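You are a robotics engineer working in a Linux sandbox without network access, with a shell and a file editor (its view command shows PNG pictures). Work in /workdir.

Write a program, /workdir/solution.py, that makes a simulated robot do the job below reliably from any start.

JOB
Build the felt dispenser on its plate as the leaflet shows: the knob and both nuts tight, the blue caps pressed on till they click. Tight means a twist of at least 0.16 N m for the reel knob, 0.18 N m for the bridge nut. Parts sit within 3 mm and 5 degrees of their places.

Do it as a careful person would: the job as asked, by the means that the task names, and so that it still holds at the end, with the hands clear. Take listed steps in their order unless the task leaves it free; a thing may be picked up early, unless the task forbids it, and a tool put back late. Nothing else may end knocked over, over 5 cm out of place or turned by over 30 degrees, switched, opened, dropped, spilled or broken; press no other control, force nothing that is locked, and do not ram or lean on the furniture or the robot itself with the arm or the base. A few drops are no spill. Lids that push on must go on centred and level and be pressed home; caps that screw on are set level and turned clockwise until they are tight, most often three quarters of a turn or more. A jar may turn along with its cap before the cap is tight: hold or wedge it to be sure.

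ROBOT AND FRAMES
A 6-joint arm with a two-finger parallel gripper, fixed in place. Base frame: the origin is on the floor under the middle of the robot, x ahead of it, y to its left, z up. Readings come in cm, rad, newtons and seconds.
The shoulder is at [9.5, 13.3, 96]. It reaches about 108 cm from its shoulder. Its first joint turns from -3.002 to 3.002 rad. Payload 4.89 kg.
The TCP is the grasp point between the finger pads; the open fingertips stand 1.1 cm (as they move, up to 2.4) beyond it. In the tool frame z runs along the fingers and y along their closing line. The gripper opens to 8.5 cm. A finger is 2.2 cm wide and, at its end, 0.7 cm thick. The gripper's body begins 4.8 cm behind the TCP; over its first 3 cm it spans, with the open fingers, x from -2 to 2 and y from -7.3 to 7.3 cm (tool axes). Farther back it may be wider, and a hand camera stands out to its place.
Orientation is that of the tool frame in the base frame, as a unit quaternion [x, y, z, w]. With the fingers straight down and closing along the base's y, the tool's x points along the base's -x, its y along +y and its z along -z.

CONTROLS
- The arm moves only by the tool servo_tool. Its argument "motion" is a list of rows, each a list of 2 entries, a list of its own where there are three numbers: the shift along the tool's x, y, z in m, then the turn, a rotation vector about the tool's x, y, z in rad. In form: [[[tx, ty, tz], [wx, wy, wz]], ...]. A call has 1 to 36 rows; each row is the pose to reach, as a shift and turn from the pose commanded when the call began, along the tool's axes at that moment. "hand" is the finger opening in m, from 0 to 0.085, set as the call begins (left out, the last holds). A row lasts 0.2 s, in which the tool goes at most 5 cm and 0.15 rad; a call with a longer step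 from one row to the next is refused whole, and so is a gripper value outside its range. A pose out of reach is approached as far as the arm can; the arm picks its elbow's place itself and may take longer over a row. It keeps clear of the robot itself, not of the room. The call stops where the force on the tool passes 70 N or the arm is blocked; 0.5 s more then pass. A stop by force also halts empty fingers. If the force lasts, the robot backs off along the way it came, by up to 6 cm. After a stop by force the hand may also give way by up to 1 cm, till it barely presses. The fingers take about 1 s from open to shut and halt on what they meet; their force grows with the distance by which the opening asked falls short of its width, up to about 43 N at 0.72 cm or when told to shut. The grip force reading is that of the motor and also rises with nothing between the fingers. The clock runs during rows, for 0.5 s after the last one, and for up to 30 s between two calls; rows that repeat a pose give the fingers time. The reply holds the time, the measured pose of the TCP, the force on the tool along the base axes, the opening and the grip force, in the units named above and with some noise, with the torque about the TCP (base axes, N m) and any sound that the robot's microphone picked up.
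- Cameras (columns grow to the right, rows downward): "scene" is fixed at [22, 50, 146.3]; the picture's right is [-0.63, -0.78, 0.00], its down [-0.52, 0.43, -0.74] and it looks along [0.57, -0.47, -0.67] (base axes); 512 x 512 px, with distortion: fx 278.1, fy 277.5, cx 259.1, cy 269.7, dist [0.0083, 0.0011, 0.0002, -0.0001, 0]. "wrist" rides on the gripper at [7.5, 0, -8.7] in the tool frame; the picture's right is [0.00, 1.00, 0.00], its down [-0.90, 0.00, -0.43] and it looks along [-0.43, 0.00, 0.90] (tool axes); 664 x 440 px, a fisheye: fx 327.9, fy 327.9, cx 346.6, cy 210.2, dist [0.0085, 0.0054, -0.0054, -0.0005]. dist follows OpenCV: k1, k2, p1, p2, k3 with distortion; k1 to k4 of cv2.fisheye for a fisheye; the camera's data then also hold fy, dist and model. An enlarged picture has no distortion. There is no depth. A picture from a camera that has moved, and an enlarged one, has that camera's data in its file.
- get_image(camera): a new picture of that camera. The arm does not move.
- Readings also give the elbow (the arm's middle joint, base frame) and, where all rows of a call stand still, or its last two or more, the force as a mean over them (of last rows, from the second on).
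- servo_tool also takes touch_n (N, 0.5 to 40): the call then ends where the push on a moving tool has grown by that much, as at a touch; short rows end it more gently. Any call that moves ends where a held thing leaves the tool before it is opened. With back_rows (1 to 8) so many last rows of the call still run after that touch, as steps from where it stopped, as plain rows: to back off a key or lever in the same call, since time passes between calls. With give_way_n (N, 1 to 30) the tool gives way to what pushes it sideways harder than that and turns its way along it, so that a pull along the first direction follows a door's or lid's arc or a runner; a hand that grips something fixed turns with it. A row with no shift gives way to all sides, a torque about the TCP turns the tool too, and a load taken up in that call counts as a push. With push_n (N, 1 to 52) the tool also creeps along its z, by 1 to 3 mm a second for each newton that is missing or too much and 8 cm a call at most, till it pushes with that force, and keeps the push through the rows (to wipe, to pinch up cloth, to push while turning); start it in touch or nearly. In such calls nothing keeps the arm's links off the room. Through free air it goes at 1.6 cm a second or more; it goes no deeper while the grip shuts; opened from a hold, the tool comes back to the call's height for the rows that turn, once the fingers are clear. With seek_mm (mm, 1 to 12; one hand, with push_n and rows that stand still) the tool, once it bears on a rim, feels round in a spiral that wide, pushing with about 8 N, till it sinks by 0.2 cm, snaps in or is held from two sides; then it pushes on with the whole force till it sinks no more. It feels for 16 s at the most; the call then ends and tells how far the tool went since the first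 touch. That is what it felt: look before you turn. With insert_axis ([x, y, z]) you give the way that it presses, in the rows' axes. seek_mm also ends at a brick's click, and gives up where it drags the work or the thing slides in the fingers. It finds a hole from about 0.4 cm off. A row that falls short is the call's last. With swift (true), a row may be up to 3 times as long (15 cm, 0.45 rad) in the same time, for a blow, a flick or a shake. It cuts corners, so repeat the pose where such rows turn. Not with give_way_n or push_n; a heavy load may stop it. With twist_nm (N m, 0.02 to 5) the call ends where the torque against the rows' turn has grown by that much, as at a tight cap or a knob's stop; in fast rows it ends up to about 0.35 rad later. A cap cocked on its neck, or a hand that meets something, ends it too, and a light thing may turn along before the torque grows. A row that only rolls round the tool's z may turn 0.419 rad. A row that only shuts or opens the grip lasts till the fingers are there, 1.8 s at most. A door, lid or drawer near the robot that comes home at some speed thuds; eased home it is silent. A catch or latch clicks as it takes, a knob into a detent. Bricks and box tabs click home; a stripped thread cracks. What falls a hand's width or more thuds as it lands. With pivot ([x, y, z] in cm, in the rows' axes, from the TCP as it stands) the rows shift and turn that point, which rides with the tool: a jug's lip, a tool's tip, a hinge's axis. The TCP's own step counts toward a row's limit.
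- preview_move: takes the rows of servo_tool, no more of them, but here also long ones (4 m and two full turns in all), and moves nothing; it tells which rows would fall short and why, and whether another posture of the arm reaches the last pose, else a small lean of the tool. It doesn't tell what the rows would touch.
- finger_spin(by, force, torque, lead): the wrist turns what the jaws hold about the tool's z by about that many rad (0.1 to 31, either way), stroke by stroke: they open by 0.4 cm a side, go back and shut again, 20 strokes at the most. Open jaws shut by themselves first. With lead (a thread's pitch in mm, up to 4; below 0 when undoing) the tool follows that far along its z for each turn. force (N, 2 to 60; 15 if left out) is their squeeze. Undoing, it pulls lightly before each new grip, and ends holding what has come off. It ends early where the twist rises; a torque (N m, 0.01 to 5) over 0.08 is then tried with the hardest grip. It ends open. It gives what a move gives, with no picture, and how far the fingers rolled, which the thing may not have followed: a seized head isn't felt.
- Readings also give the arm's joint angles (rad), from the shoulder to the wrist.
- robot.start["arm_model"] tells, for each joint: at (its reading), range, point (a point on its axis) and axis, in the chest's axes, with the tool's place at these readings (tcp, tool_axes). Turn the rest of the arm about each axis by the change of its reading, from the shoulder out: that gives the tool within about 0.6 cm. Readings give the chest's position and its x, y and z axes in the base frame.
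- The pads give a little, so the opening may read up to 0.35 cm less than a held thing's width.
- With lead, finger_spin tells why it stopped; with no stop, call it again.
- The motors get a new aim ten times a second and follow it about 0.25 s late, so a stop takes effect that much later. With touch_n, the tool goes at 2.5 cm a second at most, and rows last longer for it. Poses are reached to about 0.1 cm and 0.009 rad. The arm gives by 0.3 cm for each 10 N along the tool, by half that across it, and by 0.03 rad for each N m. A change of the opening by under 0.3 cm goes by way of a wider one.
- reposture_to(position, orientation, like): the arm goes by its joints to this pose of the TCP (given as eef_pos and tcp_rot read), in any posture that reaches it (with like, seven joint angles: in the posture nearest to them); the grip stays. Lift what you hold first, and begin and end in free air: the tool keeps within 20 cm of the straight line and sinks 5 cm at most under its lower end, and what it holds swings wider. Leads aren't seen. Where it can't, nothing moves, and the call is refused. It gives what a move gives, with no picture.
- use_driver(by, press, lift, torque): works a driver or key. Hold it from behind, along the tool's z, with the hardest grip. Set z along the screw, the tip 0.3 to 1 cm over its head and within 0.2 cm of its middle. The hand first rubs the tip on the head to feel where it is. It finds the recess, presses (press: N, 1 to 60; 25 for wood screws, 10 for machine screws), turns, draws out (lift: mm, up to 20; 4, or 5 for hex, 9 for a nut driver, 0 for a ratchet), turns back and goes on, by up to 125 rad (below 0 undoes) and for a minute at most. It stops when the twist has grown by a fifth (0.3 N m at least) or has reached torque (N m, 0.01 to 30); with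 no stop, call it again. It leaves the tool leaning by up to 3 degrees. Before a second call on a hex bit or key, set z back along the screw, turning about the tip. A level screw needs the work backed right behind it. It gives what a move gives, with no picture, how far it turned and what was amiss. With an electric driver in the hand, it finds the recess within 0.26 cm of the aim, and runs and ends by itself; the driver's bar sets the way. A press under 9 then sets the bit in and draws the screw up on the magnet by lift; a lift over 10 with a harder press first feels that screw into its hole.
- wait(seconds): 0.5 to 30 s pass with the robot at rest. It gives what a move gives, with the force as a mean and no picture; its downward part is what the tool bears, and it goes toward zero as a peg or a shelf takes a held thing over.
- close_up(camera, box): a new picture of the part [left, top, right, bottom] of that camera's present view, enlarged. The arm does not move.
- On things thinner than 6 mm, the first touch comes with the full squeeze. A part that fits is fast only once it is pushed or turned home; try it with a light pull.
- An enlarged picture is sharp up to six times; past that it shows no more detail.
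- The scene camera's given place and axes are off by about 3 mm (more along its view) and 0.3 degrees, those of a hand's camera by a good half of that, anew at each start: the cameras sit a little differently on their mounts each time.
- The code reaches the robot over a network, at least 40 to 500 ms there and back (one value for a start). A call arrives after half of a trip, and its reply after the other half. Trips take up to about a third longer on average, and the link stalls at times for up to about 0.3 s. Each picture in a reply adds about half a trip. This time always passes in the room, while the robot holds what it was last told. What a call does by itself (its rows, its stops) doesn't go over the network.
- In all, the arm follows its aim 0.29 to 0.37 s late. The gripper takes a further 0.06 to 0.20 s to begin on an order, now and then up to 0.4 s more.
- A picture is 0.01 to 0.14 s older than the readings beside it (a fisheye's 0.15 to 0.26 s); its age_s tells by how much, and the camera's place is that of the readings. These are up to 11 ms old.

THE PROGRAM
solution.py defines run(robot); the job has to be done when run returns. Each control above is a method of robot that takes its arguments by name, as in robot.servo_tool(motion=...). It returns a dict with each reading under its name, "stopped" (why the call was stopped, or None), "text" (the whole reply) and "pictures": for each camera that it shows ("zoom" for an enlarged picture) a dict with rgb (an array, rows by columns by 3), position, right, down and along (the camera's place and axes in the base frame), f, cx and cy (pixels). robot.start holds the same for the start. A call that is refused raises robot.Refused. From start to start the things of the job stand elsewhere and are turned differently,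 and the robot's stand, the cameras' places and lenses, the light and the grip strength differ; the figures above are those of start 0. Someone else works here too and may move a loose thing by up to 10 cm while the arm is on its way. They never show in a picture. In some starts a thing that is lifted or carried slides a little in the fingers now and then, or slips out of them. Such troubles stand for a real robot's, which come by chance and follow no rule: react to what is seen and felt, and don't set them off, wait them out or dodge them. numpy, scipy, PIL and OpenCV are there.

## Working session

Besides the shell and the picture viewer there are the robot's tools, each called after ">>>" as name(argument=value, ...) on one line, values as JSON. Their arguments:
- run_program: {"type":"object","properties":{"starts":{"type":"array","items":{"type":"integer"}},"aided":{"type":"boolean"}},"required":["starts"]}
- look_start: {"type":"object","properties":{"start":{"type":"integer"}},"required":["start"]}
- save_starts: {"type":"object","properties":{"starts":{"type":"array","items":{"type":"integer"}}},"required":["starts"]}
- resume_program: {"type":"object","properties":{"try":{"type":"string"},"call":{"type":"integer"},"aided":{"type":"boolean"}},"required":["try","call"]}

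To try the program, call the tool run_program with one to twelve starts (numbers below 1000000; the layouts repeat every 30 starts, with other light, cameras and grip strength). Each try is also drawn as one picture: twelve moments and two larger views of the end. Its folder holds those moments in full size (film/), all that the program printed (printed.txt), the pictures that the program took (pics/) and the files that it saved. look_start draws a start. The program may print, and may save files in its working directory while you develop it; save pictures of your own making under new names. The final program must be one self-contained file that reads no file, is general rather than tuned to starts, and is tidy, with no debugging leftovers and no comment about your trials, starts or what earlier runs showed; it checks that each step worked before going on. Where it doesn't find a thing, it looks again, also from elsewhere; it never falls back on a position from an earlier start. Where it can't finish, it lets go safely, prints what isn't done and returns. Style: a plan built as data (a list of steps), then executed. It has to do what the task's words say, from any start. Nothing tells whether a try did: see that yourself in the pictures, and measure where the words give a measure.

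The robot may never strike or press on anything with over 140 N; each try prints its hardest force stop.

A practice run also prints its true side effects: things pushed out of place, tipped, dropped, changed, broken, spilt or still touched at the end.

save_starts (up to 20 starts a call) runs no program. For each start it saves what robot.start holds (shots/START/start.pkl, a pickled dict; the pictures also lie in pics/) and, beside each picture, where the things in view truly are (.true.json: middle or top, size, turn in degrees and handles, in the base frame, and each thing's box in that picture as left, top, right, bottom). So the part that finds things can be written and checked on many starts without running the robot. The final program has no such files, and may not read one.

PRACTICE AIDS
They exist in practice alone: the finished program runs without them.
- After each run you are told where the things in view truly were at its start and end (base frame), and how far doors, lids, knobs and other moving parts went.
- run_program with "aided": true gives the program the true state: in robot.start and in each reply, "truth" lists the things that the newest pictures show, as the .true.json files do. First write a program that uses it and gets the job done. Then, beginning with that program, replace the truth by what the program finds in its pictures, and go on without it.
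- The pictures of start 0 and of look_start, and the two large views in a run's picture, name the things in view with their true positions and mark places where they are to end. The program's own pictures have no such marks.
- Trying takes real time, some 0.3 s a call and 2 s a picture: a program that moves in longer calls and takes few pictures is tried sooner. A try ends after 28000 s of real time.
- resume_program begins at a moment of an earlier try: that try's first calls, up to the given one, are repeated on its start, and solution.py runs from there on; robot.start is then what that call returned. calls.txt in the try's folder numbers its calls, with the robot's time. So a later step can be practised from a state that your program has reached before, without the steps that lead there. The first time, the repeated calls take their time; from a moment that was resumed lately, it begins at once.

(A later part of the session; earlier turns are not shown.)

```bash
cd /workdir; cat $(ls -d runs/* | tail -1)/dbg.txt | cut -c1-330
```

```text
[1]       ~ servo_tool {'hand': 0.085} None | mean force: [0.16, 0.69, 0.13] | ft_torque: [-0.01, 0.04, -0.01]
[3]       ~ servo_tool {'hand': 0.085} None | mean force: [0.17, 0.04, 0.2] | ft_torque: [-0.01, 0.02, -0.01]
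[5]       ~ servo_tool {'hand': 0.085} None | mean force: [0.06, -0.66, -0.22] | ft_torque: [-0.03, 0.02, -0.02]
[7]       ~ servo_tool {'hand': 0.085} None | mean force: [-0.21, -0.69, 0.04] | ft_torque: [-0.01, 0.04, 0.01]
[9]       ~ servo_tool {'hand': 0.085} None | mean force: [-0.26, -0.62, 0.42] | ft_torque: [0.0, -0.01, -0.01]
[11]       ~ servo_tool {'hand': 0.085} None | mean force: [-0.91, 0.31, -0.18] | ft_torque: [-0.05, -0.01, -0.02]
[13]       ~ servo_tool {'hand': 0.085} None | mean force: [0.33, 0.79, 0.0] | ft_torque: [-0.02, 0.01, -0.01]
[15]       ~ servo_tool {'hand': 0.085} None | mean force: [0.0, 0.85, -0.25] | ft_torque: [-0.02, 0.04, 0.01]
[16] leaflet [-0. 26.  0.] 0.21
[17]       ~ servo_tool {} None | mean force: [0.18, -0.76, -0.01] | ft_torque: [-0.02, -0.01, 0.04]
[19]       ~ servo_tool {} None | mean force: [0.55, 0.37, -0.64] | ft_torque: [-0.02, -0.01, 0.01]
[21]       ~ servo_tool {} None | mean force: [-0.15, -0.19, -0.27] | ft_torque: [-0.01, 0.02, 0.02]
[23]       ~ servo_tool {} None | mean force: [-0.05, -0.61, -0.32] | ft_torque: [-0.02, 0.0, 0.0]
[25]       ~ servo_tool {} None | mean force: [0.18, 0.44, 0.12] | ft_torque: [0.02, 0.01, 0.01]
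[27]       ~ servo_tool {} None | mean force: [0.31, -0.15, 0.12] | ft_torque: [0.03, -0.01, 0.01]
[29]       ~ servo_tool {} None | mean force: [0.17, -0.07, -0.1] | ft_torque: [0.03, 0.01, -0.03]
[30] plate [53.991  4.927 76.965] -1.5723 [-0.115  0.176 -0.178] [-0.0007 -0.0011  0.003 ] 0.9
[30] loose [('axle cap', 0.97), ('felt reel', 0.95), ('reel flange', 0.93), ('guide roller', 0.93), ('bridge bar', 0.93), ('pinch roller', 0.92), ('knurled roller', 0.91), ('spacer', 0.9), ('reel flange', 0.89), ('bridge nut', 0.89), ('pawl', 0.88), ('bridge nut', 0.87), ('axle cap', 0.85), ('guide roller', 0.78), ('spacer', 0.7
[31]       ~ servo_tool {'hand': 0.085} None | mean force: [-0.29, 0.38, -0.08] | ft_torque: [0.0, 0.02, -0.01]
[32] grip ratchet wheel [-28.1 -13.3] 1.0 [0.67 0.   0.  ]
[33]       ~ servo_tool {'hand': 0.04} None | mean force: [-0.02, -0.1, 0.09] | ft_torque: [0.01, -0.02, 0.0]
[34]  near [-0.02 -0.05] 0.0
[36]       ~ servo_tool {'hand': 0.085} None | mean force: [-0.23, -0.36, 0.22] | ft_torque: [-0.02, -0.01, 0.01]
[37] grip ratchet wheel [-22.2 -12. ] 1.0 [0.57 0.   0.  ]
[38]       ~ servo_tool {'hand': 0.04} None | mean force: [0.14, 0.09, -0.02] | ft_torque: [0.01, 0.0, -0.05]
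[39]  near [ 0.04 -0.02] 0.89
[43]       ~ servo_tool {'hand': 0.0} None | mean force: [-0.1, 0.19, 0.08] | ft_torque: [-0.01, -0.01, 0.0]
[43]  closed 2.57 35.3 [-0.04  0.01  3.38] [-0.8 -0.5  1.2]
[44]    held xy [ 0.01 -0.02  0.  ] [-0.  0. -0.] 0.88 2.57
[44]    held all [-0.03 -0.01  0.05] [-0.3 -0.1 -0. ] 0.91 2.57
[45]       ~ servo_tool {} None | mean force: [0.39, -0.43, -2.09] | ft_torque: [0.02, 0.02, -0.02]
[46]    held xy [ 0.   -0.03  0.  ] [ 0. -0.  0.] 0.82 2.57
[46]    held all [-0.05 -0.02  0.07] [-0.  -0.3  0. ] 0.87 2.57
[49]  hover 0.5 -0.01 [ 0.    0.08 -0.  ]
[50]       ~ servo_tool {'touch_n': 8} stopped in row 26: the force on the tool changed by as much as was asked; the commanded pose now lies on the row's line, as far along as the tool got | ft_torque: [0.01, 0.0, 0.0] | stopped in row 26: the force on the tool changed by as much as was asked; the commanded pose now lies on the 
[50]  down [-0.03  0.02  0.06] [-0.3  0.2 -2.7] stopped in row 26: the force on the tool changed by as much as was asked; the commanded pose now lies on the row's line, as far along as the tool got
[51]       ~ servo_tool {'hand': 0.04} None | mean force: [-0.33, -0.05, 0.01] | ft_torque: [0.01, 0.01, 0.0]
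[52]       ~ servo_tool {} None | mean force: [-0.15, 0.22, 0.01] | ft_torque: [0.01, 0.0, -0.01]
[53]  check [-0.01 -0.02 -0.02] -0.0 0.78
[55]       ~ servo_tool {'hand': 0.085} None | mean force: [0.24, 0.49, 0.41] | ft_torque: [0.0, -0.01, 0.01]
[56] grip pawl [-28.5  10.3] 0.73 [0.37 0.   0.  ]
[57]       ~ servo_tool {'hand': 0.032} None | mean force: [-0.2, -0.06, 0.15] | ft_torque: [0.01, -0.02, -0.01]
[58]  near [-0.04 -0.02] 0.94
[64]       ~ servo_tool {'hand': 0.0} None | mean force: [-0.02, 0.02, -0.05] | ft_torque: [-0.01, 0.0, -0.01]
[64]  closed 1.8 36.1 [ 0.01 -0.02  3.52] [-0.6  0.3 -0.7]
[65]    held xy [-0.02 -0.04 -0.  ] [ 0.  -0.   0.2] 0.87 1.8
[65]    held all [-0.07 -0.03  0.09] [-0.3  0.2 -0. ] 0.88 1.8
[66]       ~ servo_tool {} None | mean force: [0.39, -0.3, -0.75] | ft_torque: [0.01, 0.0, -0.01]
[67]    held xy [-0.01 -0.04 -0.  ] [ 0.  -0.   0.1] 0.88 1.8
[67]    held all [-0.11 -0.06  0.1 ] [ 0.3 -0.5  0.3] 0.9 1.8
[70]  hover 0.25 -1.42 [ 0.09  0.1  -0.04]
[71]  down [-0.07 -0.07  0.03] [0.3 0.4 1.4] None
[72]       ~ servo_tool {'hand': 0.032} None | mean force: [-0.05, 0.3, 0.41] | ft_torque: [-0.01, 0.02, 0.02]
[73]       ~ servo_tool {} None | mean force: [-0.39, 0.2, 0.07] | ft_torque: [0.01, 0.0, 0.04]
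[74]  check [-0.09  0.04 -0.  ] 0.0 0.9
[76]       ~ servo_tool {'hand': 0.085} None | mean force: [-0.25, 0.28, 0.4] | ft_torque: [0.02, -0.01, 0.01]
[77] grip reel flange [-22.7  -1.2] 1.0 [0.47 0.   0.  ]
[78]       ~ servo_tool {'hand': 0.038} None | mean force: [0.17, -0.17, -0.21] | ft_torque: [-0.02, -0.02, -0.04]
[79]  near [-0.   -0.01] 0.98
[83]       ~ servo_tool {'hand': 0.0} None | mean force: [-0.19, 0.06, -0.02] | ft_torque: [-0.02, 0.01, 0.0]
[83]  closed 2.34 35.1 [0.03 0.02 3.22] [-1.1 -0.3 -0.2]
[84]    held xy [ 0.03 -0.04  0.  ] [ 0. -0. -0.] 0.89 2.34
[84]    held all [ 0.   -0.04  0.04] [ 0.1 -0.2  0. ] 0.92 2.34
[85]       ~ servo_tool {} None | mean force: [0.33, -0.18, -0.4] | ft_torque: [0.01, -0.02, 0.04]
[86]    held xy [ 0.03 -0.04  0.  ] [-0. -0. -0.] 0.85 2.34
[86]    held all [-0.   -0.04  0.05] [-0.  -0.2 -0. ] 0.91 2.34
[87]  hover 0.49 -0.03 [ 0.    0.02 -0.05]
[88]       ~ servo_tool {'touch_n': 8} stopped in row 20: the force on the tool changed by as much as was asked; the commanded pose now lies on the row's line, as far along as the tool got | ft_torque: [0.01, -0.01, -0.02] | stopped in row 20: the force on the tool changed by as much as was asked; the commanded pose now lies on 
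[88]  down [-0.07  0.03  0.01] [ 0.6 -0.3  1. ] stopped in row 20: the force on the tool changed by as much as was asked; the commanded pose now lies on the row's line, as far along as the tool got
[89]       ~ servo_tool {'hand': 0.038} None | mean force: [-0.06, 0.01, 0.13] | ft_torque: [-0.01, 0.03, 0.03]
[90]       ~ servo_tool {} None | mean force: [-0.48, -0.03, 0.74] | ft_torque: [-0.01, 0.02, 0.03]
[91]  check [-0.02  0.01 -0.03] -0.0 0.85
[93]       ~ servo_tool {'hand': 0.085} None | mean force: [0.36, 0.51, 0.34] | ft_torque: [-0.03, -0.01, 0.02]
[94] grip felt reel [-37.3  19.6] 1.0 [0.5 0.  0. ]
[95]       ~ servo_tool {'hand': 0.072} None | mean force: [-0.12, -0.07, 0.26] | ft_torque: [0.01, -0.01, -0.05]
[96]  near [-0.01 -0.01] 0.84
[102]       ~ servo_tool {'hand': 0.0} None | mean force: [0.06, 0.06, 0.19] | ft_torque: [-0.01, 0.0, -0.01]
[102]  closed 5.81 34.9 [ 0.05 -0.05  2.36] [-0.4 -0.5  0.3]
[103]    held xy [-0.14 -0.03 -0.  ] [-0.  0. -0.] 0.77 5.81
[103]    held all [-0.14 -0.03  0.01] [ 0.   0.2 -0. ] 0.82 5.81
[104]       ~ servo_tool {} None | mean force: [0.52, -0.04, -0.41] | ft_torque: [0.0, -0.02, -0.01]
[105]    held xy [-0.14 -0.03 -0.  ] [-0.  0. -0.] 0.82 5.81
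[105]    held all [-0.14 -0.03  0.02] [-0.1  0.1 -0. ] 0.91 5.81
[107]  hover 0.46 0.01 [ 0.03 -0.03  0.06]
[108]       ~ servo_tool {'touch_n': 8} stopped in row 15: the force on the tool changed by as much as was asked; the commanded pose now lies on the row's line, as far along as the tool got | ft_torque: [0.01, 0.01, -0.01] | stopped in row 15: the force on the tool changed by as much as was asked; the commanded pose now lies on 
[108]  down [-0.04 -0.2   2.17] [ 0.3 -0.3  1.9] stopped in row 15: the force on the tool changed by as much as was asked; the commanded pose now lies on the row's line, as far along as the tool got
[109]       ~ servo_tool {'hand': 0.072} None | mean force: [-0.01, 0.18, 0.31] | ft_torque: [0.03, 0.02, -0.01]
[110]       ~ servo_tool {} None | mean force: [-0.22, -0.02, 0.46] | ft_torque: [0.02, 0.0, 0.02]
[111]  check [-0.05 -0.01 -0.07] -0.0 0.93
[112]       ~ servo_tool {'hand': 0.085} None | mean force: [-0.25, 0.54, 0.47] | ft_torque: [0.02, -0.02, 0.0]
[113] grip reel flange [-37.6   2.1] 1.0 [0.63 0.   0.  ]
[114]       ~ servo_tool {'hand': 0.038} None | mean force: [0.27, -0.11, -0.28] | ft_torque: [0.0, 0.02, -0.02]
[115]  near [-0.1  -0.14] 0.97
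[119]       ~ servo_tool {'hand': 0.0} None | mean force: [-0.07, -0.21, 0.32] | ft_torque: [-0.01, -0.01, 0.01]
[119]  closed 2.37 35.6 [0.04 0.01 3.31] [-0.3  0.4 -0.3]
[120]    held xy [ 0.01 -0.03 -0.  ] [-0. -0. -0.] 0.87 2.37
[120]    held all [-0.02 -0.03  0.04] [-0.1 -0.3 -0. ] 0.91 2.37
[121]       ~ servo_tool {} None | mean force: [0.17, -0.3, -0.75] | ft_torque: [0.02, -0.02, 0.0]
[122]    held xy [-0.   -0.04 -0.  ] [ 0. -0. -0.] 0.77 2.37
[122]    held all [-0.06 -0.04  0.09] [-0.1 -0.3 -0. ] 0.94 2.37
[125]  hover 0.5 -0.03 [0.01 0.01 0.07]
[126]       ~ servo_tool {'touch_n': 8} stopped in row 7: the force on the tool changed by as much as was asked; the commanded pose now lies on the row's line, as far along as the tool got | ft_torque: [-0.03, 0.03, 0.02] | stopped in row 7: the force on the tool changed by as much as was asked; the commanded pose now lies on th
[126]  down [0.15 0.04 2.59] [-0.9  1.3 -0.3] stopped in row 7: the force on the tool changed by as much as was asked; the commanded pose now lies on the row's line, as far along as the tool got
[127]       ~ servo_tool {'hand': 0.038} None | mean force: [-0.01, 0.24, -0.05] | ft_torque: [0.01, -0.01, 0.03]
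[128]       ~ servo_tool {} None | mean force: [-0.46, -0.15, 0.53] | ft_torque: [-0.02, -0.01, 0.01]
[129]  check [ 0.01 -0.   -0.11] -0.0 0.92
[130]       ~ servo_tool {'hand': 0.085} None | mean force: [0.21, 0.42, 0.02] | ft_torque: [-0.01, 0.03, 0.0]
[131] grip reel knob [-21.2  10.5] 0.98 [0.86 0.   0.  ]
[132]       ~ servo_tool {'hand': 0.0455} None | mean force: [-0.04, 0.34, -0.31] | ft_torque: [0.01, 0.02, 0.0]
[133]  near [0.04 0.03] 0.65
[139]       ~ servo_tool {'hand': 0.0} None | mean force: [0.08, 0.21, 0.26] | ft_torque: [-0.03, 0.03, -0.02]
[139]  closed 3.21 35.2 [0.02 0.06 3.66] [-0.4 -0.5 -0.5]
[140]    held xy [-0.02 -0.03 -0.  ] [-0.   0.   0.8] 0.59 3.21
[140]    held all [0.   0.01 0.01] [-1.   0.5 -1.4] 0.61 3.21
[141]       ~ servo_tool {} None | mean force: [0.5, 0.15, -0.66] | ft_torque: [-0.02, -0.02, -0.01]
[142]    held xy [-0.01 -0.03 -0.  ] [-0.   0.   0.8] 0.51 3.21
[142]    held all [-0.25 -0.06  0.26] [ 1.3 -0.6  0.6] 0.63 3.21
[144]  hover 0.5 0.03 [-0.02  0.01  0.03]
[145]       ~ servo_tool {'touch_n': 8} stopped in row 5: the force on the tool changed by as much as was asked; the commanded pose now lies on the row's line, as far along as the tool got | ft_torque: [-0.1, 0.06, -0.01] | stopped in row 5: the force on the tool changed by as much as was asked; the commanded pose now lies on th
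[145]  down [ 0.02 -0.05  0.77] [ 0.  -0.6  0.6] stopped in row 5: the force on the tool changed by as much as was asked; the commanded pose now lies on the row's line, as far along as the tool got
[146]  spin [ 0.03 -0.01  0.48] None | mean force: [0.11, -0.24, 0.11] | ft_torque: [-0.01, 0.01, 0.04] | fingers rolled: 18.326 | strokes: 7
[147]  spin [-0.12 -0.08  0.24] None | mean force: [0.11, 0.06, -0.33] | ft_torque: [-0.01, 0.0, -0.02] | fingers rolled: 15.708 | strokes: 6
[148]  spin [-0.06 -0.04  0.21] the twist at the wrist rose to the torque asked for | mean force: [0.28, -0.01, 0.1] | ft_torque: [0.04, 0.02, -0.01] | fingers rolled: 3.543 | strokes: 4 | stopped: the twist at the wrist rose to the torque asked for
[149]       ~ servo_tool {'hand': 0.0455} None | mean force: [0.19, -0.07, 0.0] | ft_torque: [0.03, 0.0, 0.02]
[150]       ~ servo_tool {} None | mean force: [-0.3, -0.33, 0.33] | ft_torque: [0.02, 0.0, 0.0]
[151]  check [ 0.01 -0.04  0.06] -0.5 0.57
[152]       ~ servo_tool {'hand': 0.085} None | mean force: [0.47, -0.58, 0.38] | ft_torque: [-0.02, 0.01, 0.01]
[153] grip pinch roller [25.2 17.2] 1.0 [-0.29  0.    0.  ]
[154]       ~ servo_tool {'hand': 0.044000000000000004} None | mean force: [0.25, -0.04, -0.44] | ft_torque: [0.0, -0.03, 0.0]
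[155]  near [-0.03 -0.01] 0.8
[159]       ~ servo_tool {'hand': 0.0} None | mean force: [-0.16, 0.18, -0.2] | ft_torque: [0.02, -0.02, 0.03]
[159]  closed 2.96 35.7 [ 0.   -0.06  3.33] [0.1 0.5 0.2]
[160]    held xy [ 0.01 -0.04 -0.  ] [0. 0. 0.] 0.8 2.96
[160]    held all [-0.02 -0.04  0.06] [0.1 0.4 0. ] 0.87 2.96
[161]       ~ servo_tool {} None | mean force: [-0.09, 0.36, -0.47] | ft_torque: [0.02, -0.03, -0.05]
[162]    held xy [ 0.01 -0.04 -0.  ] [-0. -0. -0.] 0.82 2.96
[162]    held all [-0.03 -0.03  0.07] [-0.1  0.3  0. ] 0.89 2.96
[165]  hover 0.5 0.01 [ 0.01 -0.02 -0.02]
[166]  down [ 0.02  0.02 -0.02] [-0.8  0.   4.3] None
[167]       ~ servo_tool {'hand': 0.044000000000000004} None | mean force: [-0.23, 0.11, 1.04] | ft_torque: [0.0, 0.0, 0.02]
[168]       ~ servo_tool {} None | mean force: [-0.25, -0.04, 0.3] | ft_torque: [-0.02, 0.01, -0.01]
[169]  check [-0.02  0.03 -0.09] 0.0 0.89
[170]       ~ servo_tool {'hand': 0.085} None | mean force: [-0.21, -0.21, 0.07] | ft_torque: [0.01, 0.0, 0.01]
[171] grip knurled roller [23.4  0.9] 1.0 [-0.33  0.    0.  ]
[172]       ~ servo_tool {'hand': 0.044000000000000004} None | mean force: [0.27, -0.33, -0.21] | ft_torque: [0.02, 0.0, 0.03]
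[173]  near [-0.   -0.03] 0.9
[178]       ~ servo_tool {'hand': 0.0} None | mean force: [-0.12, 0.03, 0.1] | ft_torque: [-0.01, 0.02, 0.0]
[178]  closed 2.96 35.7 [0.02 0.   3.31] [ 0.   0.1 -0.4]
[179]    held xy [-0.02 -0.04 -0.  ] [ 0. -0.  0.] 0.91 2.96
[179]    held all [-0.04 -0.05  0.01] [ 0.2 -0.2 -0. ] 0.94 2.96
[180]       ~ servo_tool {} None | mean force: [0.28, 0.1, -1.57] | ft_torque: [-0.01, 0.0, 0.0]
[181]    held xy [-0.03 -0.04 -0.  ] [ 0. -0. -0.] 0.81 2.96
[181]    held all [-0.07 -0.04  0.02] [-0.  -0.5 -0. ] 0.93 2.96
[182]  hover 0.5 -0.03 [ 0.   -0.02  0.02]
[183]  down [-0.04 -0.04  0.  ] [0.6 2.7 4.2] None
[184]       ~ servo_tool {'hand': 0.044000000000000004} None | mean force: [0.13, -0.06, -0.03] | ft_torque: [0.02, -0.01, 0.01]
[185]       ~ servo_tool {} None | mean force: [-0.39, 0.21, 0.38] | ft_torque: [0.03, 0.0, -0.01]
[186]  check [ 0.05 -0.02 -0.03] -0.0 0.78
[187]       ~ servo_tool {'hand': 0.085} None | mean force: [-0.12, -0.64, 0.21] | ft_torque: [-0.02, -0.04, 0.03]
[188] grip spacer [42.  -1.6] 0.99 [-0.82  0.    0.  ]
[189]       ~ servo_tool {'hand': 0.032} None | mean force: [-0.23, -0.5, -0.29] | ft_torque: [0.01, 0.0, 0.0]
< truncated lines 163-170 >
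...7 -0.02  0.07] [ 0.  -0.5  0. ] 0.7 1.75
[199]  hover 0.36 -0.0 [ 0.03 -0.01  0.05]
[200]  down [-0.04  0.03  0.04] [ 0.  -2.5  2.6] None
[201]       ~ servo_tool {'hand': 0.032} None | mean force: [0.32, -0.53, 0.57] | ft_torque: [0.03, -0.01, 0.01]
[202]       ~ servo_tool {} None | mean force: [-0.22, 0.18, 0.35] | ft_torque: [-0.03, 0.01, -0.02]
[203]  check [-0.04  0.02 -0.1 ] -0.0 0.81
[205]       ~ servo_tool {'hand': 0.085} None | mean force: [-0.28, -0.77, 0.34] | ft_torque: [0.05, -0.02, 0.03]
[206] grip spacer [35.3 -0.8] 1.0 [-0.52  0.    0.  ]
[207]       ~ servo_tool {'hand': 0.032} None | mean force: [-0.03, -0.43, -0.31] | ft_torque: [0.04, -0.04, 0.02]
[208]  near [ 0.03 -0.01] 0.61
[212]       ~ servo_tool {'hand': 0.0} None | mean force: [-0.22, -0.15, 0.1] | ft_torque: [-0.01, 0.0, 0.0]
[212]  closed 1.82 35.8 [0.02 0.   5.22] [-0.7  0.   0.5]
[213]    held xy [-0.02 -0.01  0.  ] [-0. -0.  0.] 0.63 1.82
[213]    held all [-0.07 -0.01  0.05] [-0.  -0.2  0. ] 0.65 1.82
[214]       ~ servo_tool {} None | mean force: [0.01, 0.25, -0.55] | ft_torque: [0.0, 0.01, 0.08]
[215]    held xy [-0.18 -0.01 -0.  ] [ 0.  0. -0.] 0.52 1.82
[215]    held all [-0.07 -0.02 -0.24] [ 0.1 -0.6  0. ] 0.71 1.82
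[216]  hover 0.35 0.03 [-0.02  0.03  0.07]
[217]  down [ 0.14 -0.01  0.08] [ 4.  -4.4  1.1] None
[218]       ~ servo_tool {'hand': 0.032} None | mean force: [0.15, -0.07, -0.18] | ft_torque: [0.01, 0.0, -0.01]
[219]       ~ servo_tool {} None | mean force: [-0.28, -0.18, 0.33] | ft_torque: [0.02, -0.03, -0.02]
[220]  check [ 0.03 -0.   -0.13] -0.0 0.72
[222]       ~ servo_tool {'hand': 0.085} None | mean force: [0.62, -0.14, 0.4] | ft_torque: [-0.02, -0.06, -0.03]
[223] grip bridge bar [12.7 13.5] 0.39 [0.88 0.   3.  ]
[224]       ~ servo_tool {'hand': 0.038} None | mean force: [0.39, -0.03, -0.33] | ft_torque: [0.02, -0.03, -0.01]
[225]  near [-0.02  0.  ] 0.97
[231]       ~ servo_tool {'hand': 0.0} None | mean force: [0.14, 0.08, 0.22] | ft_torque: [0.09, -0.07, 0.02]
[231]  closed 2.4 35.4 [3.07 0.03 2.64] [ 0.3 -0.2 -1.5]
[232]    held xy [ 0.03 -0.02  0.  ] [0.  0.  0.1] 0.89 2.4
[232]    held all [ 0.01 -0.01  0.04] [-0.2  0.3  0.1] 0.99 2.4
[233]       ~ servo_tool {} None | mean force: [0.29, -0.11, -1.5] | ft_torque: [0.06, 0.0, -0.02]
[234]       ~ servo_tool {'touch_n': 4} stopped in row 7: the force on the tool changed by as much as was asked; the commanded pose now lies on the row's line, as far along as the tool got | ft_torque: [0.07, -0.06, 0.01] | stopped in row 7: the force on the tool changed by as much as was asked; the commanded pose now lies on th
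[235]       ~ servo_tool {'hand': 0.038} None | mean force: [0.01, 0.02, 0.34] | ft_torque: [0.06, 0.01, -0.02]
[238]       ~ servo_tool {'hand': 0.085} None | mean force: [0.16, 0.24, 0.37] | ft_torque: [-0.02, 0.02, 0.0]
[239] grip bridge bar [35.  28.1] 0.95 [0.63 0.   0.  ]
[240]       ~ servo_tool {'hand': 0.038} None | mean force: [0.26, 0.09, -0.15] | ft_torque: [0.01, -0.03, 0.03]
[241]  near [ 0.02 -0.01] 0.94
[247]       ~ servo_tool {'hand': 0.0} None | mean force: [-0.12, 0.08, 0.23] | ft_torque: [0.04, 0.02, 0.0]
[247]  closed 2.39 35.7 [-0.02  0.11  2.71] [-0.5  0.3  0.1]
[248]    held xy [ 0.01 -0.04 -0.  ] [-0.  -0.   0.1] 1.0 2.39
[248]    held all [ 0.02 -0.05 -0.01] [0.2 0.1 0.1] 0.99 2.39
[249]       ~ servo_tool {} None | mean force: [0.0, -0.04, -1.43] | ft_torque: [-0.01, 0.02, 0.0]
[250]    held xy [ 0.01 -0.04 -0.  ] [-0.  -0.   0.1] 0.98 2.39
[250]    held all [-0.03 -0.03  0.06] [-0.2 -0.1  0.1] 1.0 2.39
[253]  hover 0.42 0.04 [-0.01 -0.1  -0.04]
[254]       ~ servo_tool {'touch_n': 8} stopped in row 7: the force on the tool changed by as much as was asked; the commanded pose now lies on the row's line, as far along as the tool got | ft_torque: [-0.02, -0.04, -0.02] | stopped in row 7: the force on the tool changed by as much as was asked; the commanded pose now lies on 
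[254]  down [ 0.02 -0.11  1.21] [-0.5  0.7 -0.4] stopped in row 7: the force on the tool changed by as much as was asked; the commanded pose now lies on the row's line, as far along as the tool got
[255]       ~ servo_tool {'hand': 0.038} None | mean force: [0.01, 0.12, 0.08] | ft_torque: [-0.02, -0.01, 0.0]
[256]       ~ servo_tool {} None | mean force: [-0.29, -0.17, 0.15] | ft_torque: [0.02, -0.02, 0.01]
[257]  check [-0.05 -0.02  0.34] -0.0 0.36
[258]       ~ servo_tool {'hand': 0.085} None | mean force: [-0.47, -0.57, 0.14] | ft_torque: [-0.01, 0.01, 0.01]
[259] grip bridge nut [31.  -4.8] 1.0 [-0.49  0.    0.  ]
[260]       ~ servo_tool {'hand': 0.04} None | mean force: [0.06, -0.04, 0.26] | ft_torque: [-0.01, 0.01, -0.01]
[261]  near [0.02 0.01] 0.78
[266]       ~ servo_tool {'hand': 0.0} None | mean force: [-0.21, 0.13, 0.1] | ft_torque: [-0.02, -0.04, 0.01]
[266]  closed 2.61 35.3 [0.04 0.02 3.06] [-0.4 -0.7  0.2]
[267]    held xy [ 0.01 -0.04 -0.  ] [-0. -0.  0.] 0.82 2.61
[267]    held all [-0.03 -0.03  0.03] [-0.1 -0.6 -0. ] 0.87 2.61
[268]       ~ servo_tool {} None | mean force: [0.2, 0.08, -0.74] | ft_torque: [-0.02, -0.02, -0.05]
[269]    held xy [ 0.01 -0.04 -0.  ] [-0. -0.  0.] 0.88 2.61
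[269]    held all [-0.01 -0.03  0.01] [-0.1 -0.4 -0. ] 0.9 2.61
[272]  hover 0.5 -0.03 [-0.12 -0.05  0.03]
[273]       ~ servo_tool {'touch_n': 8} stopped in row 5: the force on the tool changed by as much as was asked; the commanded pose now lies on the row's line, as far along as the tool got | ft_torque: [0.05, -0.03, 0.02] | stopped in row 5: the force on the tool changed by as much as was asked; the commanded pose now lies on th
[273]  down [ 0.06 -0.07  1.18] [-0.9 -0.1  0.8] stopped in row 5: the force on the tool changed by as much as was asked; the commanded pose now lies on the row's line, as far along as the tool got
[274]  spin [ 0.   -0.21  1.33] None | mean force: [0.1, 0.11, 0.1] | ft_torque: [0.0, 0.0, -0.02] | fingers rolled: 18.5 | strokes: 7
[275]  spin [-0.05 -0.18  1.47] None | mean force: [-0.02, 0.03, -0.03] | ft_torque: [0.01, -0.02, 0.02] | fingers rolled: 15.708 | strokes: 6
[276]  spin [-0.07 -0.19  1.5 ] None | mean force: [-0.05, 0.21, 0.1] | ft_torque: [0.01, 0.04, -0.01] | fingers rolled: 15.708 | strokes: 6
[277]       ~ servo_tool {'hand': 0.04} None | mean force: [0.2, -0.04, 0.02] | ft_torque: [-0.02, -0.02, -0.02]
[278]       ~ servo_tool {} None | mean force: [0.11, -0.17, 0.52] | ft_torque: [0.01, 0.0, 0.0]
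[279]  check [ 0.08  0.04 -0.42] -0.0 0.31
[280]       ~ servo_tool {'hand': 0.085} None | mean force: [-0.01, -0.16, -0.3] | ft_torque: [-0.01, 0.0, 0.0]
[281] grip bridge nut [46.1 -2. ] 1.0 [-0.68  0.    0.  ]
[282]       ~ servo_tool {'hand': 0.04} None | mean force: [-0.02, 0.09, -0.23] | ft_torque: [-0.01, 0.0, -0.02]
[283]  near [ 0.   -0.04] 0.81
[288]       ~ servo_tool {'hand': 0.0} None | mean force: [-0.08, 0.13, 0.14] | ft_torque: [-0.03, 0.03, 0.03]
[288]  closed 2.6 35.3 [0.01 0.03 2.98] [ 0.1  0.9 -0.1]
[289]    held xy [ 0.01 -0.04 -0.  ] [-0. -0. -0.] 0.88 2.6
[289]    held all [-0.02 -0.03  0.01] [-0.2 -0.5 -0. ] 0.91 2.6
[290]       ~ servo_tool {} None | mean force: [0.41, 0.31, -0.88] | ft_torque: [-0.01, -0.02, 0.03]
[291]    held xy [ 0.01 -0.04 -0.  ] [-0. -0. -0.] 0.89 2.6
[291]    held all [ 0.   -0.02 -0.  ] [-0.5 -0.3 -0. ] 0.92 2.6
[294]  hover 0.5 -0.03 [-0.01  0.09  0.01]
[295]       ~ servo_tool {'touch_n': 8} stopped in row 4: the force on the tool changed by as much as was asked; the commanded pose now lies on the row's line, as far along as the tool got | ft_torque: [-0.01, -0.01, 0.01] | stopped in row 4: the force on the tool changed by as much as was asked; the commanded pose now lies on t
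[295]  down [-0.11  0.01  1.16] [-0.5 -0.4  0.1] stopped in row 4: the force on the tool changed by as much as was asked; the commanded pose now lies on the row's line, as far along as the tool got
[296]  spin [-0.14 -0.09  1.34] None | mean force: [-0.04, 0.06, -0.02] | ft_torque: [-0.01, 0.03, -0.04] | fingers rolled: 18.675 | strokes: 7
[297]  spin [-0.04 -0.01  1.58] None | mean force: [-0.17, -0.05, -0.23] | ft_torque: [0.01, -0.02, 0.03] | fingers rolled: 15.708 | strokes: 6
[298]  spin [-0.1   0.02  1.66] None | mean force: [-0.14, 0.02, 0.15] | ft_torque: [0.02, 0.0, 0.01] | fingers rolled: 15.708 | strokes: 6
[299]       ~ servo_tool {'hand': 0.04} None | mean force: [-0.16, 0.11, -0.15] | ft_torque: [0.02, -0.02, -0.01]
[300]       ~ servo_tool {} None | mean force: [-0.46, 0.14, 0.44] | ft_torque: [0.03, 0.01, 0.03]
[301]  check [ 0.04 -0.04  0.15] 0.0 0.28
[302]       ~ servo_tool {'hand': 0.085} None | mean force: [-0.05, -0.19, 0.19] | ft_torque: [-0.04, 0.0, 0.03]
[303] grip guide roller [35.1 13.6] 1.0 [-0.43  0.    0.  ]
[304]       ~ servo_tool {'hand': 0.044000000000000004} None | mean force: [0.57, -0.15, -0.48] | ft_torque: [-0.02, 0.01, -0.02]
[305]  near [-0.02 -0.03] 0.78
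[311]       ~ servo_tool {'hand': 0.0} None | mean force: [0.12, 0.02, 0.13] | ft_torque: [-0.01, -0.01, 0.0]
[311]  closed 3.04 35.9 [ 0.01 -0.13  3.31] [-0.1 -0.1 -0.5]
[312]    held xy [ 0.01 -0.03  0.  ] [ 0.  0. -0.] 0.87 3.04
[312]    held all [-0.04 -0.03  0.05] [-0.  -0.2  0. ] 0.91 3.04
[313]       ~ servo_tool {} None | mean force: [0.48, 0.03, -0.42] | ft_torque: [0.02, 0.02, -0.02]
[314]    held xy [ 0.   -0.03  0.  ] [-0. -0.  0.] 0.76 3.04
[314]    held all [-0.05 -0.03  0.06] [-0.  -0.1  0. ] 0.96 3.04
[315]  hover 0.42 -0.75 [-0.02  0.03  0.06]
[316]  down [-0.04 -0.04  0.04] [-1.1  1.4  6.3] None
[317]       ~ servo_tool {'hand': 0.044000000000000004} None | mean force: [0.38, 0.09, 0.18] | ft_torque: [-0.01, -0.03, 0.01]
[318]       ~ servo_tool {} None | mean force: [-0.33, 0.03, 0.64] | ft_torque: [-0.01, -0.02, 0.01]
[319]  check [ 0.06 -0.02 -0.07] -0.0 0.77
[320]       ~ servo_tool {'hand': 0.085} None | mean force: [-1.03, -0.2, 0.17] | ft_torque: [-0.03, 0.02, 0.01]
[321] grip guide roller [  3.7 -13.5] 1.0 [0.04 0.   0.  ]
[322]       ~ servo_tool {'hand': 0.044000000000000004} None | mean force: [0.6, 0.09, -0.83] | ft_torque: [0.0, -0.01, 0.03]
[323]  near [-0.   -0.01] 0.68
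[327]       ~ servo_tool {'hand': 0.0} None | mean force: [0.02, -0.2, 0.04] | ft_torque: [-0.02, -0.02, -0.03]
[327]  closed 3.03 35.3 [-0.05 -0.01  3.33] [-0.3  0.2  0. ]
[328]    held xy [-0.   -0.03  0.  ] [0. 0. 0.] 0.77 3.03
[328]    held all [-0.04 -0.03  0.06] [0.1 0.2 0. ] 0.85 3.03
[329]       ~ servo_tool {} None | mean force: [0.24, -0.22, -0.7] | ft_torque: [-0.03, 0.01, -0.01]
[330]    held xy [-0.01 -0.03  0.  ] [ 0. -0.  0.] 0.83 3.03
[330]    held all [-0.04 -0.03  0.07] [0.1 0.1 0. ] 0.95 3.03
[333]  hover 0.45 -0.01 [ 0.06 -0.03 -0.04]
[334]  down [ 0.08 -0.03  0.03] [-0.4  0.5  0.8] None
[335]       ~ servo_tool {'hand': 0.044000000000000004} None | mean force: [-0.02, 0.09, 0.3] | ft_torque: [0.0, 0.0, 0.01]
[336]       ~ servo_tool {} None | mean force: [-0.29, -0.17, 0.59] | ft_torque: [0.01, 0.01, 0.0]
[337]  check [ 0.03  0.09 -0.09] 0.0 0.82
[338]       ~ servo_tool {'hand': 0.085} None | mean force: [-0.44, -0.3, 0.61] | ft_torque: [-0.02, -0.01, 0.01]
[339] grip axle cap [23.6 -5.4] 1.0 [-0.37  0.    0.  ]
[340]       ~ servo_tool {'hand': 0.032} None | mean force: [0.18, -0.12, -0.26] | ft_torque: [0.0, 0.0, 0.03]
[341]  near [ 0.03 -0.02] 0.84
[347]       ~ servo_tool {'hand': 0.0} None | mean force: [0.13, 0.14, 0.2] | ft_torque: [-0.04, 0.01, -0.01]
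[347]  closed 1.78 36.0 [-0.03  0.    2.88] [0.1 0.6 0.4]
[348]    held xy [-0.01 -0.04 -0.  ] [ 0. -0. -0.] 0.82 1.78
[348]    held all [-0.12 -0.03  0.1 ] [ 0.  -1.2 -0. ] 0.96 1.78
[349]       ~ servo_tool {} None | mean force: [0.24, 0.16, -0.59] | ft_torque: [0.01, -0.04, 0.0]
[350]    held xy [-0.01 -0.03 -0.  ] [0. 0. 0.] 0.75 1.78
[350]    held all [-0.14 -0.04  0.12] [ 0.2 -1.4 -0. ] 0.99 1.78
[353]  hover 0.3 0.01 [-0.02 -0.09 -0.01]
[354]  down [ 0.04 -0.03  0.08] [-0.8  0.2  2.5] None
[355]       ~ servo_tool {'push_n': 20} None | mean force: [-8.02, 0.45, 17.6] | ft_torque: [0.01, 0.22, -0.02] | heard: snap
[355]  press [ 0.02  0.   -0.06] [-8.6  0.  18.1] None | mean force: [-8.02, 0.45, 17.6] | ft_torque: [0.01, 0.22, -0.02] | heard: snap
[356]       ~ servo_tool {'push_n': 35} None | mean force: [-7.54, 1.15, 29.99] | ft_torque: [0.0, 0.23, 0.07]
[356]  press [ 0.18 -0.02 -0.57] [-8.6  1.2 34.5] None | mean force: [-7.54, 1.15, 29.99] | ft_torque: [0.0, 0.23, 0.07]
[357]       ~ servo_tool {'hand': 0.032} None | mean force: [-0.1, 0.04, 0.18] | ft_torque: [0.01, 0.0, -0.02]
[358]       ~ servo_tool {} None | mean force: [-0.59, 0.1, 0.22] | ft_torque: [0.05, 0.0, -0.01]
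[359]  check [ 0.04  0.05 -0.1 ] 0.0 0.95
[361]       ~ servo_tool {'hand': 0.085} None | mean force: [-0.4, -0.85, -0.27] | ft_torque: [-0.01, 0.0, 0.01]
[362] grip axle cap [40.5 -9.3] 1.0 [-0.68  0.    0.  ]
[363]       ~ servo_tool {'hand': 0.032} None | mean force: [0.04, -0.22, -0.49] | ft_torque: [-0.01, -0.03, 0.02]
[364]  near [-0.01 -0.01] 0.78
[370]       ~ servo_tool {'hand': 0.0} None | mean force: [0.06, -0.03, -0.03] | ft_torque: [0.01, 0.01, 0.0]
[370]  closed 1.82 35.8 [-0.02 -0.    2.8 ] [ 0.6 -1.1 -0.1]
[371]    held xy [-0.01 -0.03 -0.  ] [-0. -0. -0.] 0.76 1.82
[371]    held all [-0.14 -0.03  0.13] [-0.  -1.4  0. ] 0.97 1.82
[372]       ~ servo_tool {} None | mean force: [0.37, 0.05, -0.07] | ft_torque: [-0.02, -0.02, -0.01]
[373]    held xy [-0.01 -0.04 -0.  ] [0. 0. 0.] 0.79 1.82
[373]    held all [-0.15 -0.03  0.14] [-0.1 -1.5 -0. ] 0.96 1.82
[376]  hover 0.3 -0.04 [0.09 0.02 0.01]
[377]       ~ servo_tool {'touch_n': 8} stopped in row 5: the force on the tool changed by as much as was asked; the commanded pose now lies on the row's line, as far along as the tool got | ft_torque: [0.0, -0.01, 0.01] | stopped in row 5: the force on the tool changed by as much as was asked; the commanded pose now lies on the
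[377]  down [0.02 0.03 0.08] [ 0.4 -0.6  1.3] stopped in row 5: the force on the tool changed by as much as was asked; the commanded pose now lies on the row's line, as far along as the tool got
[378]       ~ servo_tool {'push_n': 20} None | mean force: [-3.29, -1.53, 17.12] | ft_torque: [-0.03, 0.09, 0.01] | heard: snap
[378]  press [ 0.05  0.02 -0.05] [-3.6 -1.5 17.6] None | mean force: [-3.29, -1.53, 17.12] | ft_torque: [-0.03, 0.09, 0.01] | heard: snap
[379]       ~ servo_tool {'push_n': 35} None | mean force: [-4.9, 0.44, 30.53] | ft_torque: [0.12, 0.17, -0.01]
[379]  press [ 0.09 -0.   -0.51] [-4.7  1.7 35.9] None | mean force: [-4.9, 0.44, 30.53] | ft_torque: [0.12, 0.17, -0.01]
[380]       ~ servo_tool {'hand': 0.032} None | mean force: [-0.1, 0.01, 0.39] | ft_torque: [-0.02, -0.01, -0.02]
[381]       ~ servo_tool {} None | mean force: [-0.17, 0.4, 0.29] | ft_torque: [0.01, -0.03, 0.0]
[382]  check [ 0.06  0.07 -0.12] 0.0 0.92
[383]       ~ servo_tool {} None | mean force: [-0.68, 0.37, 1.0] | ft_torque: [-0.01, -0.01, -0.02]
[383] cpu 18
```

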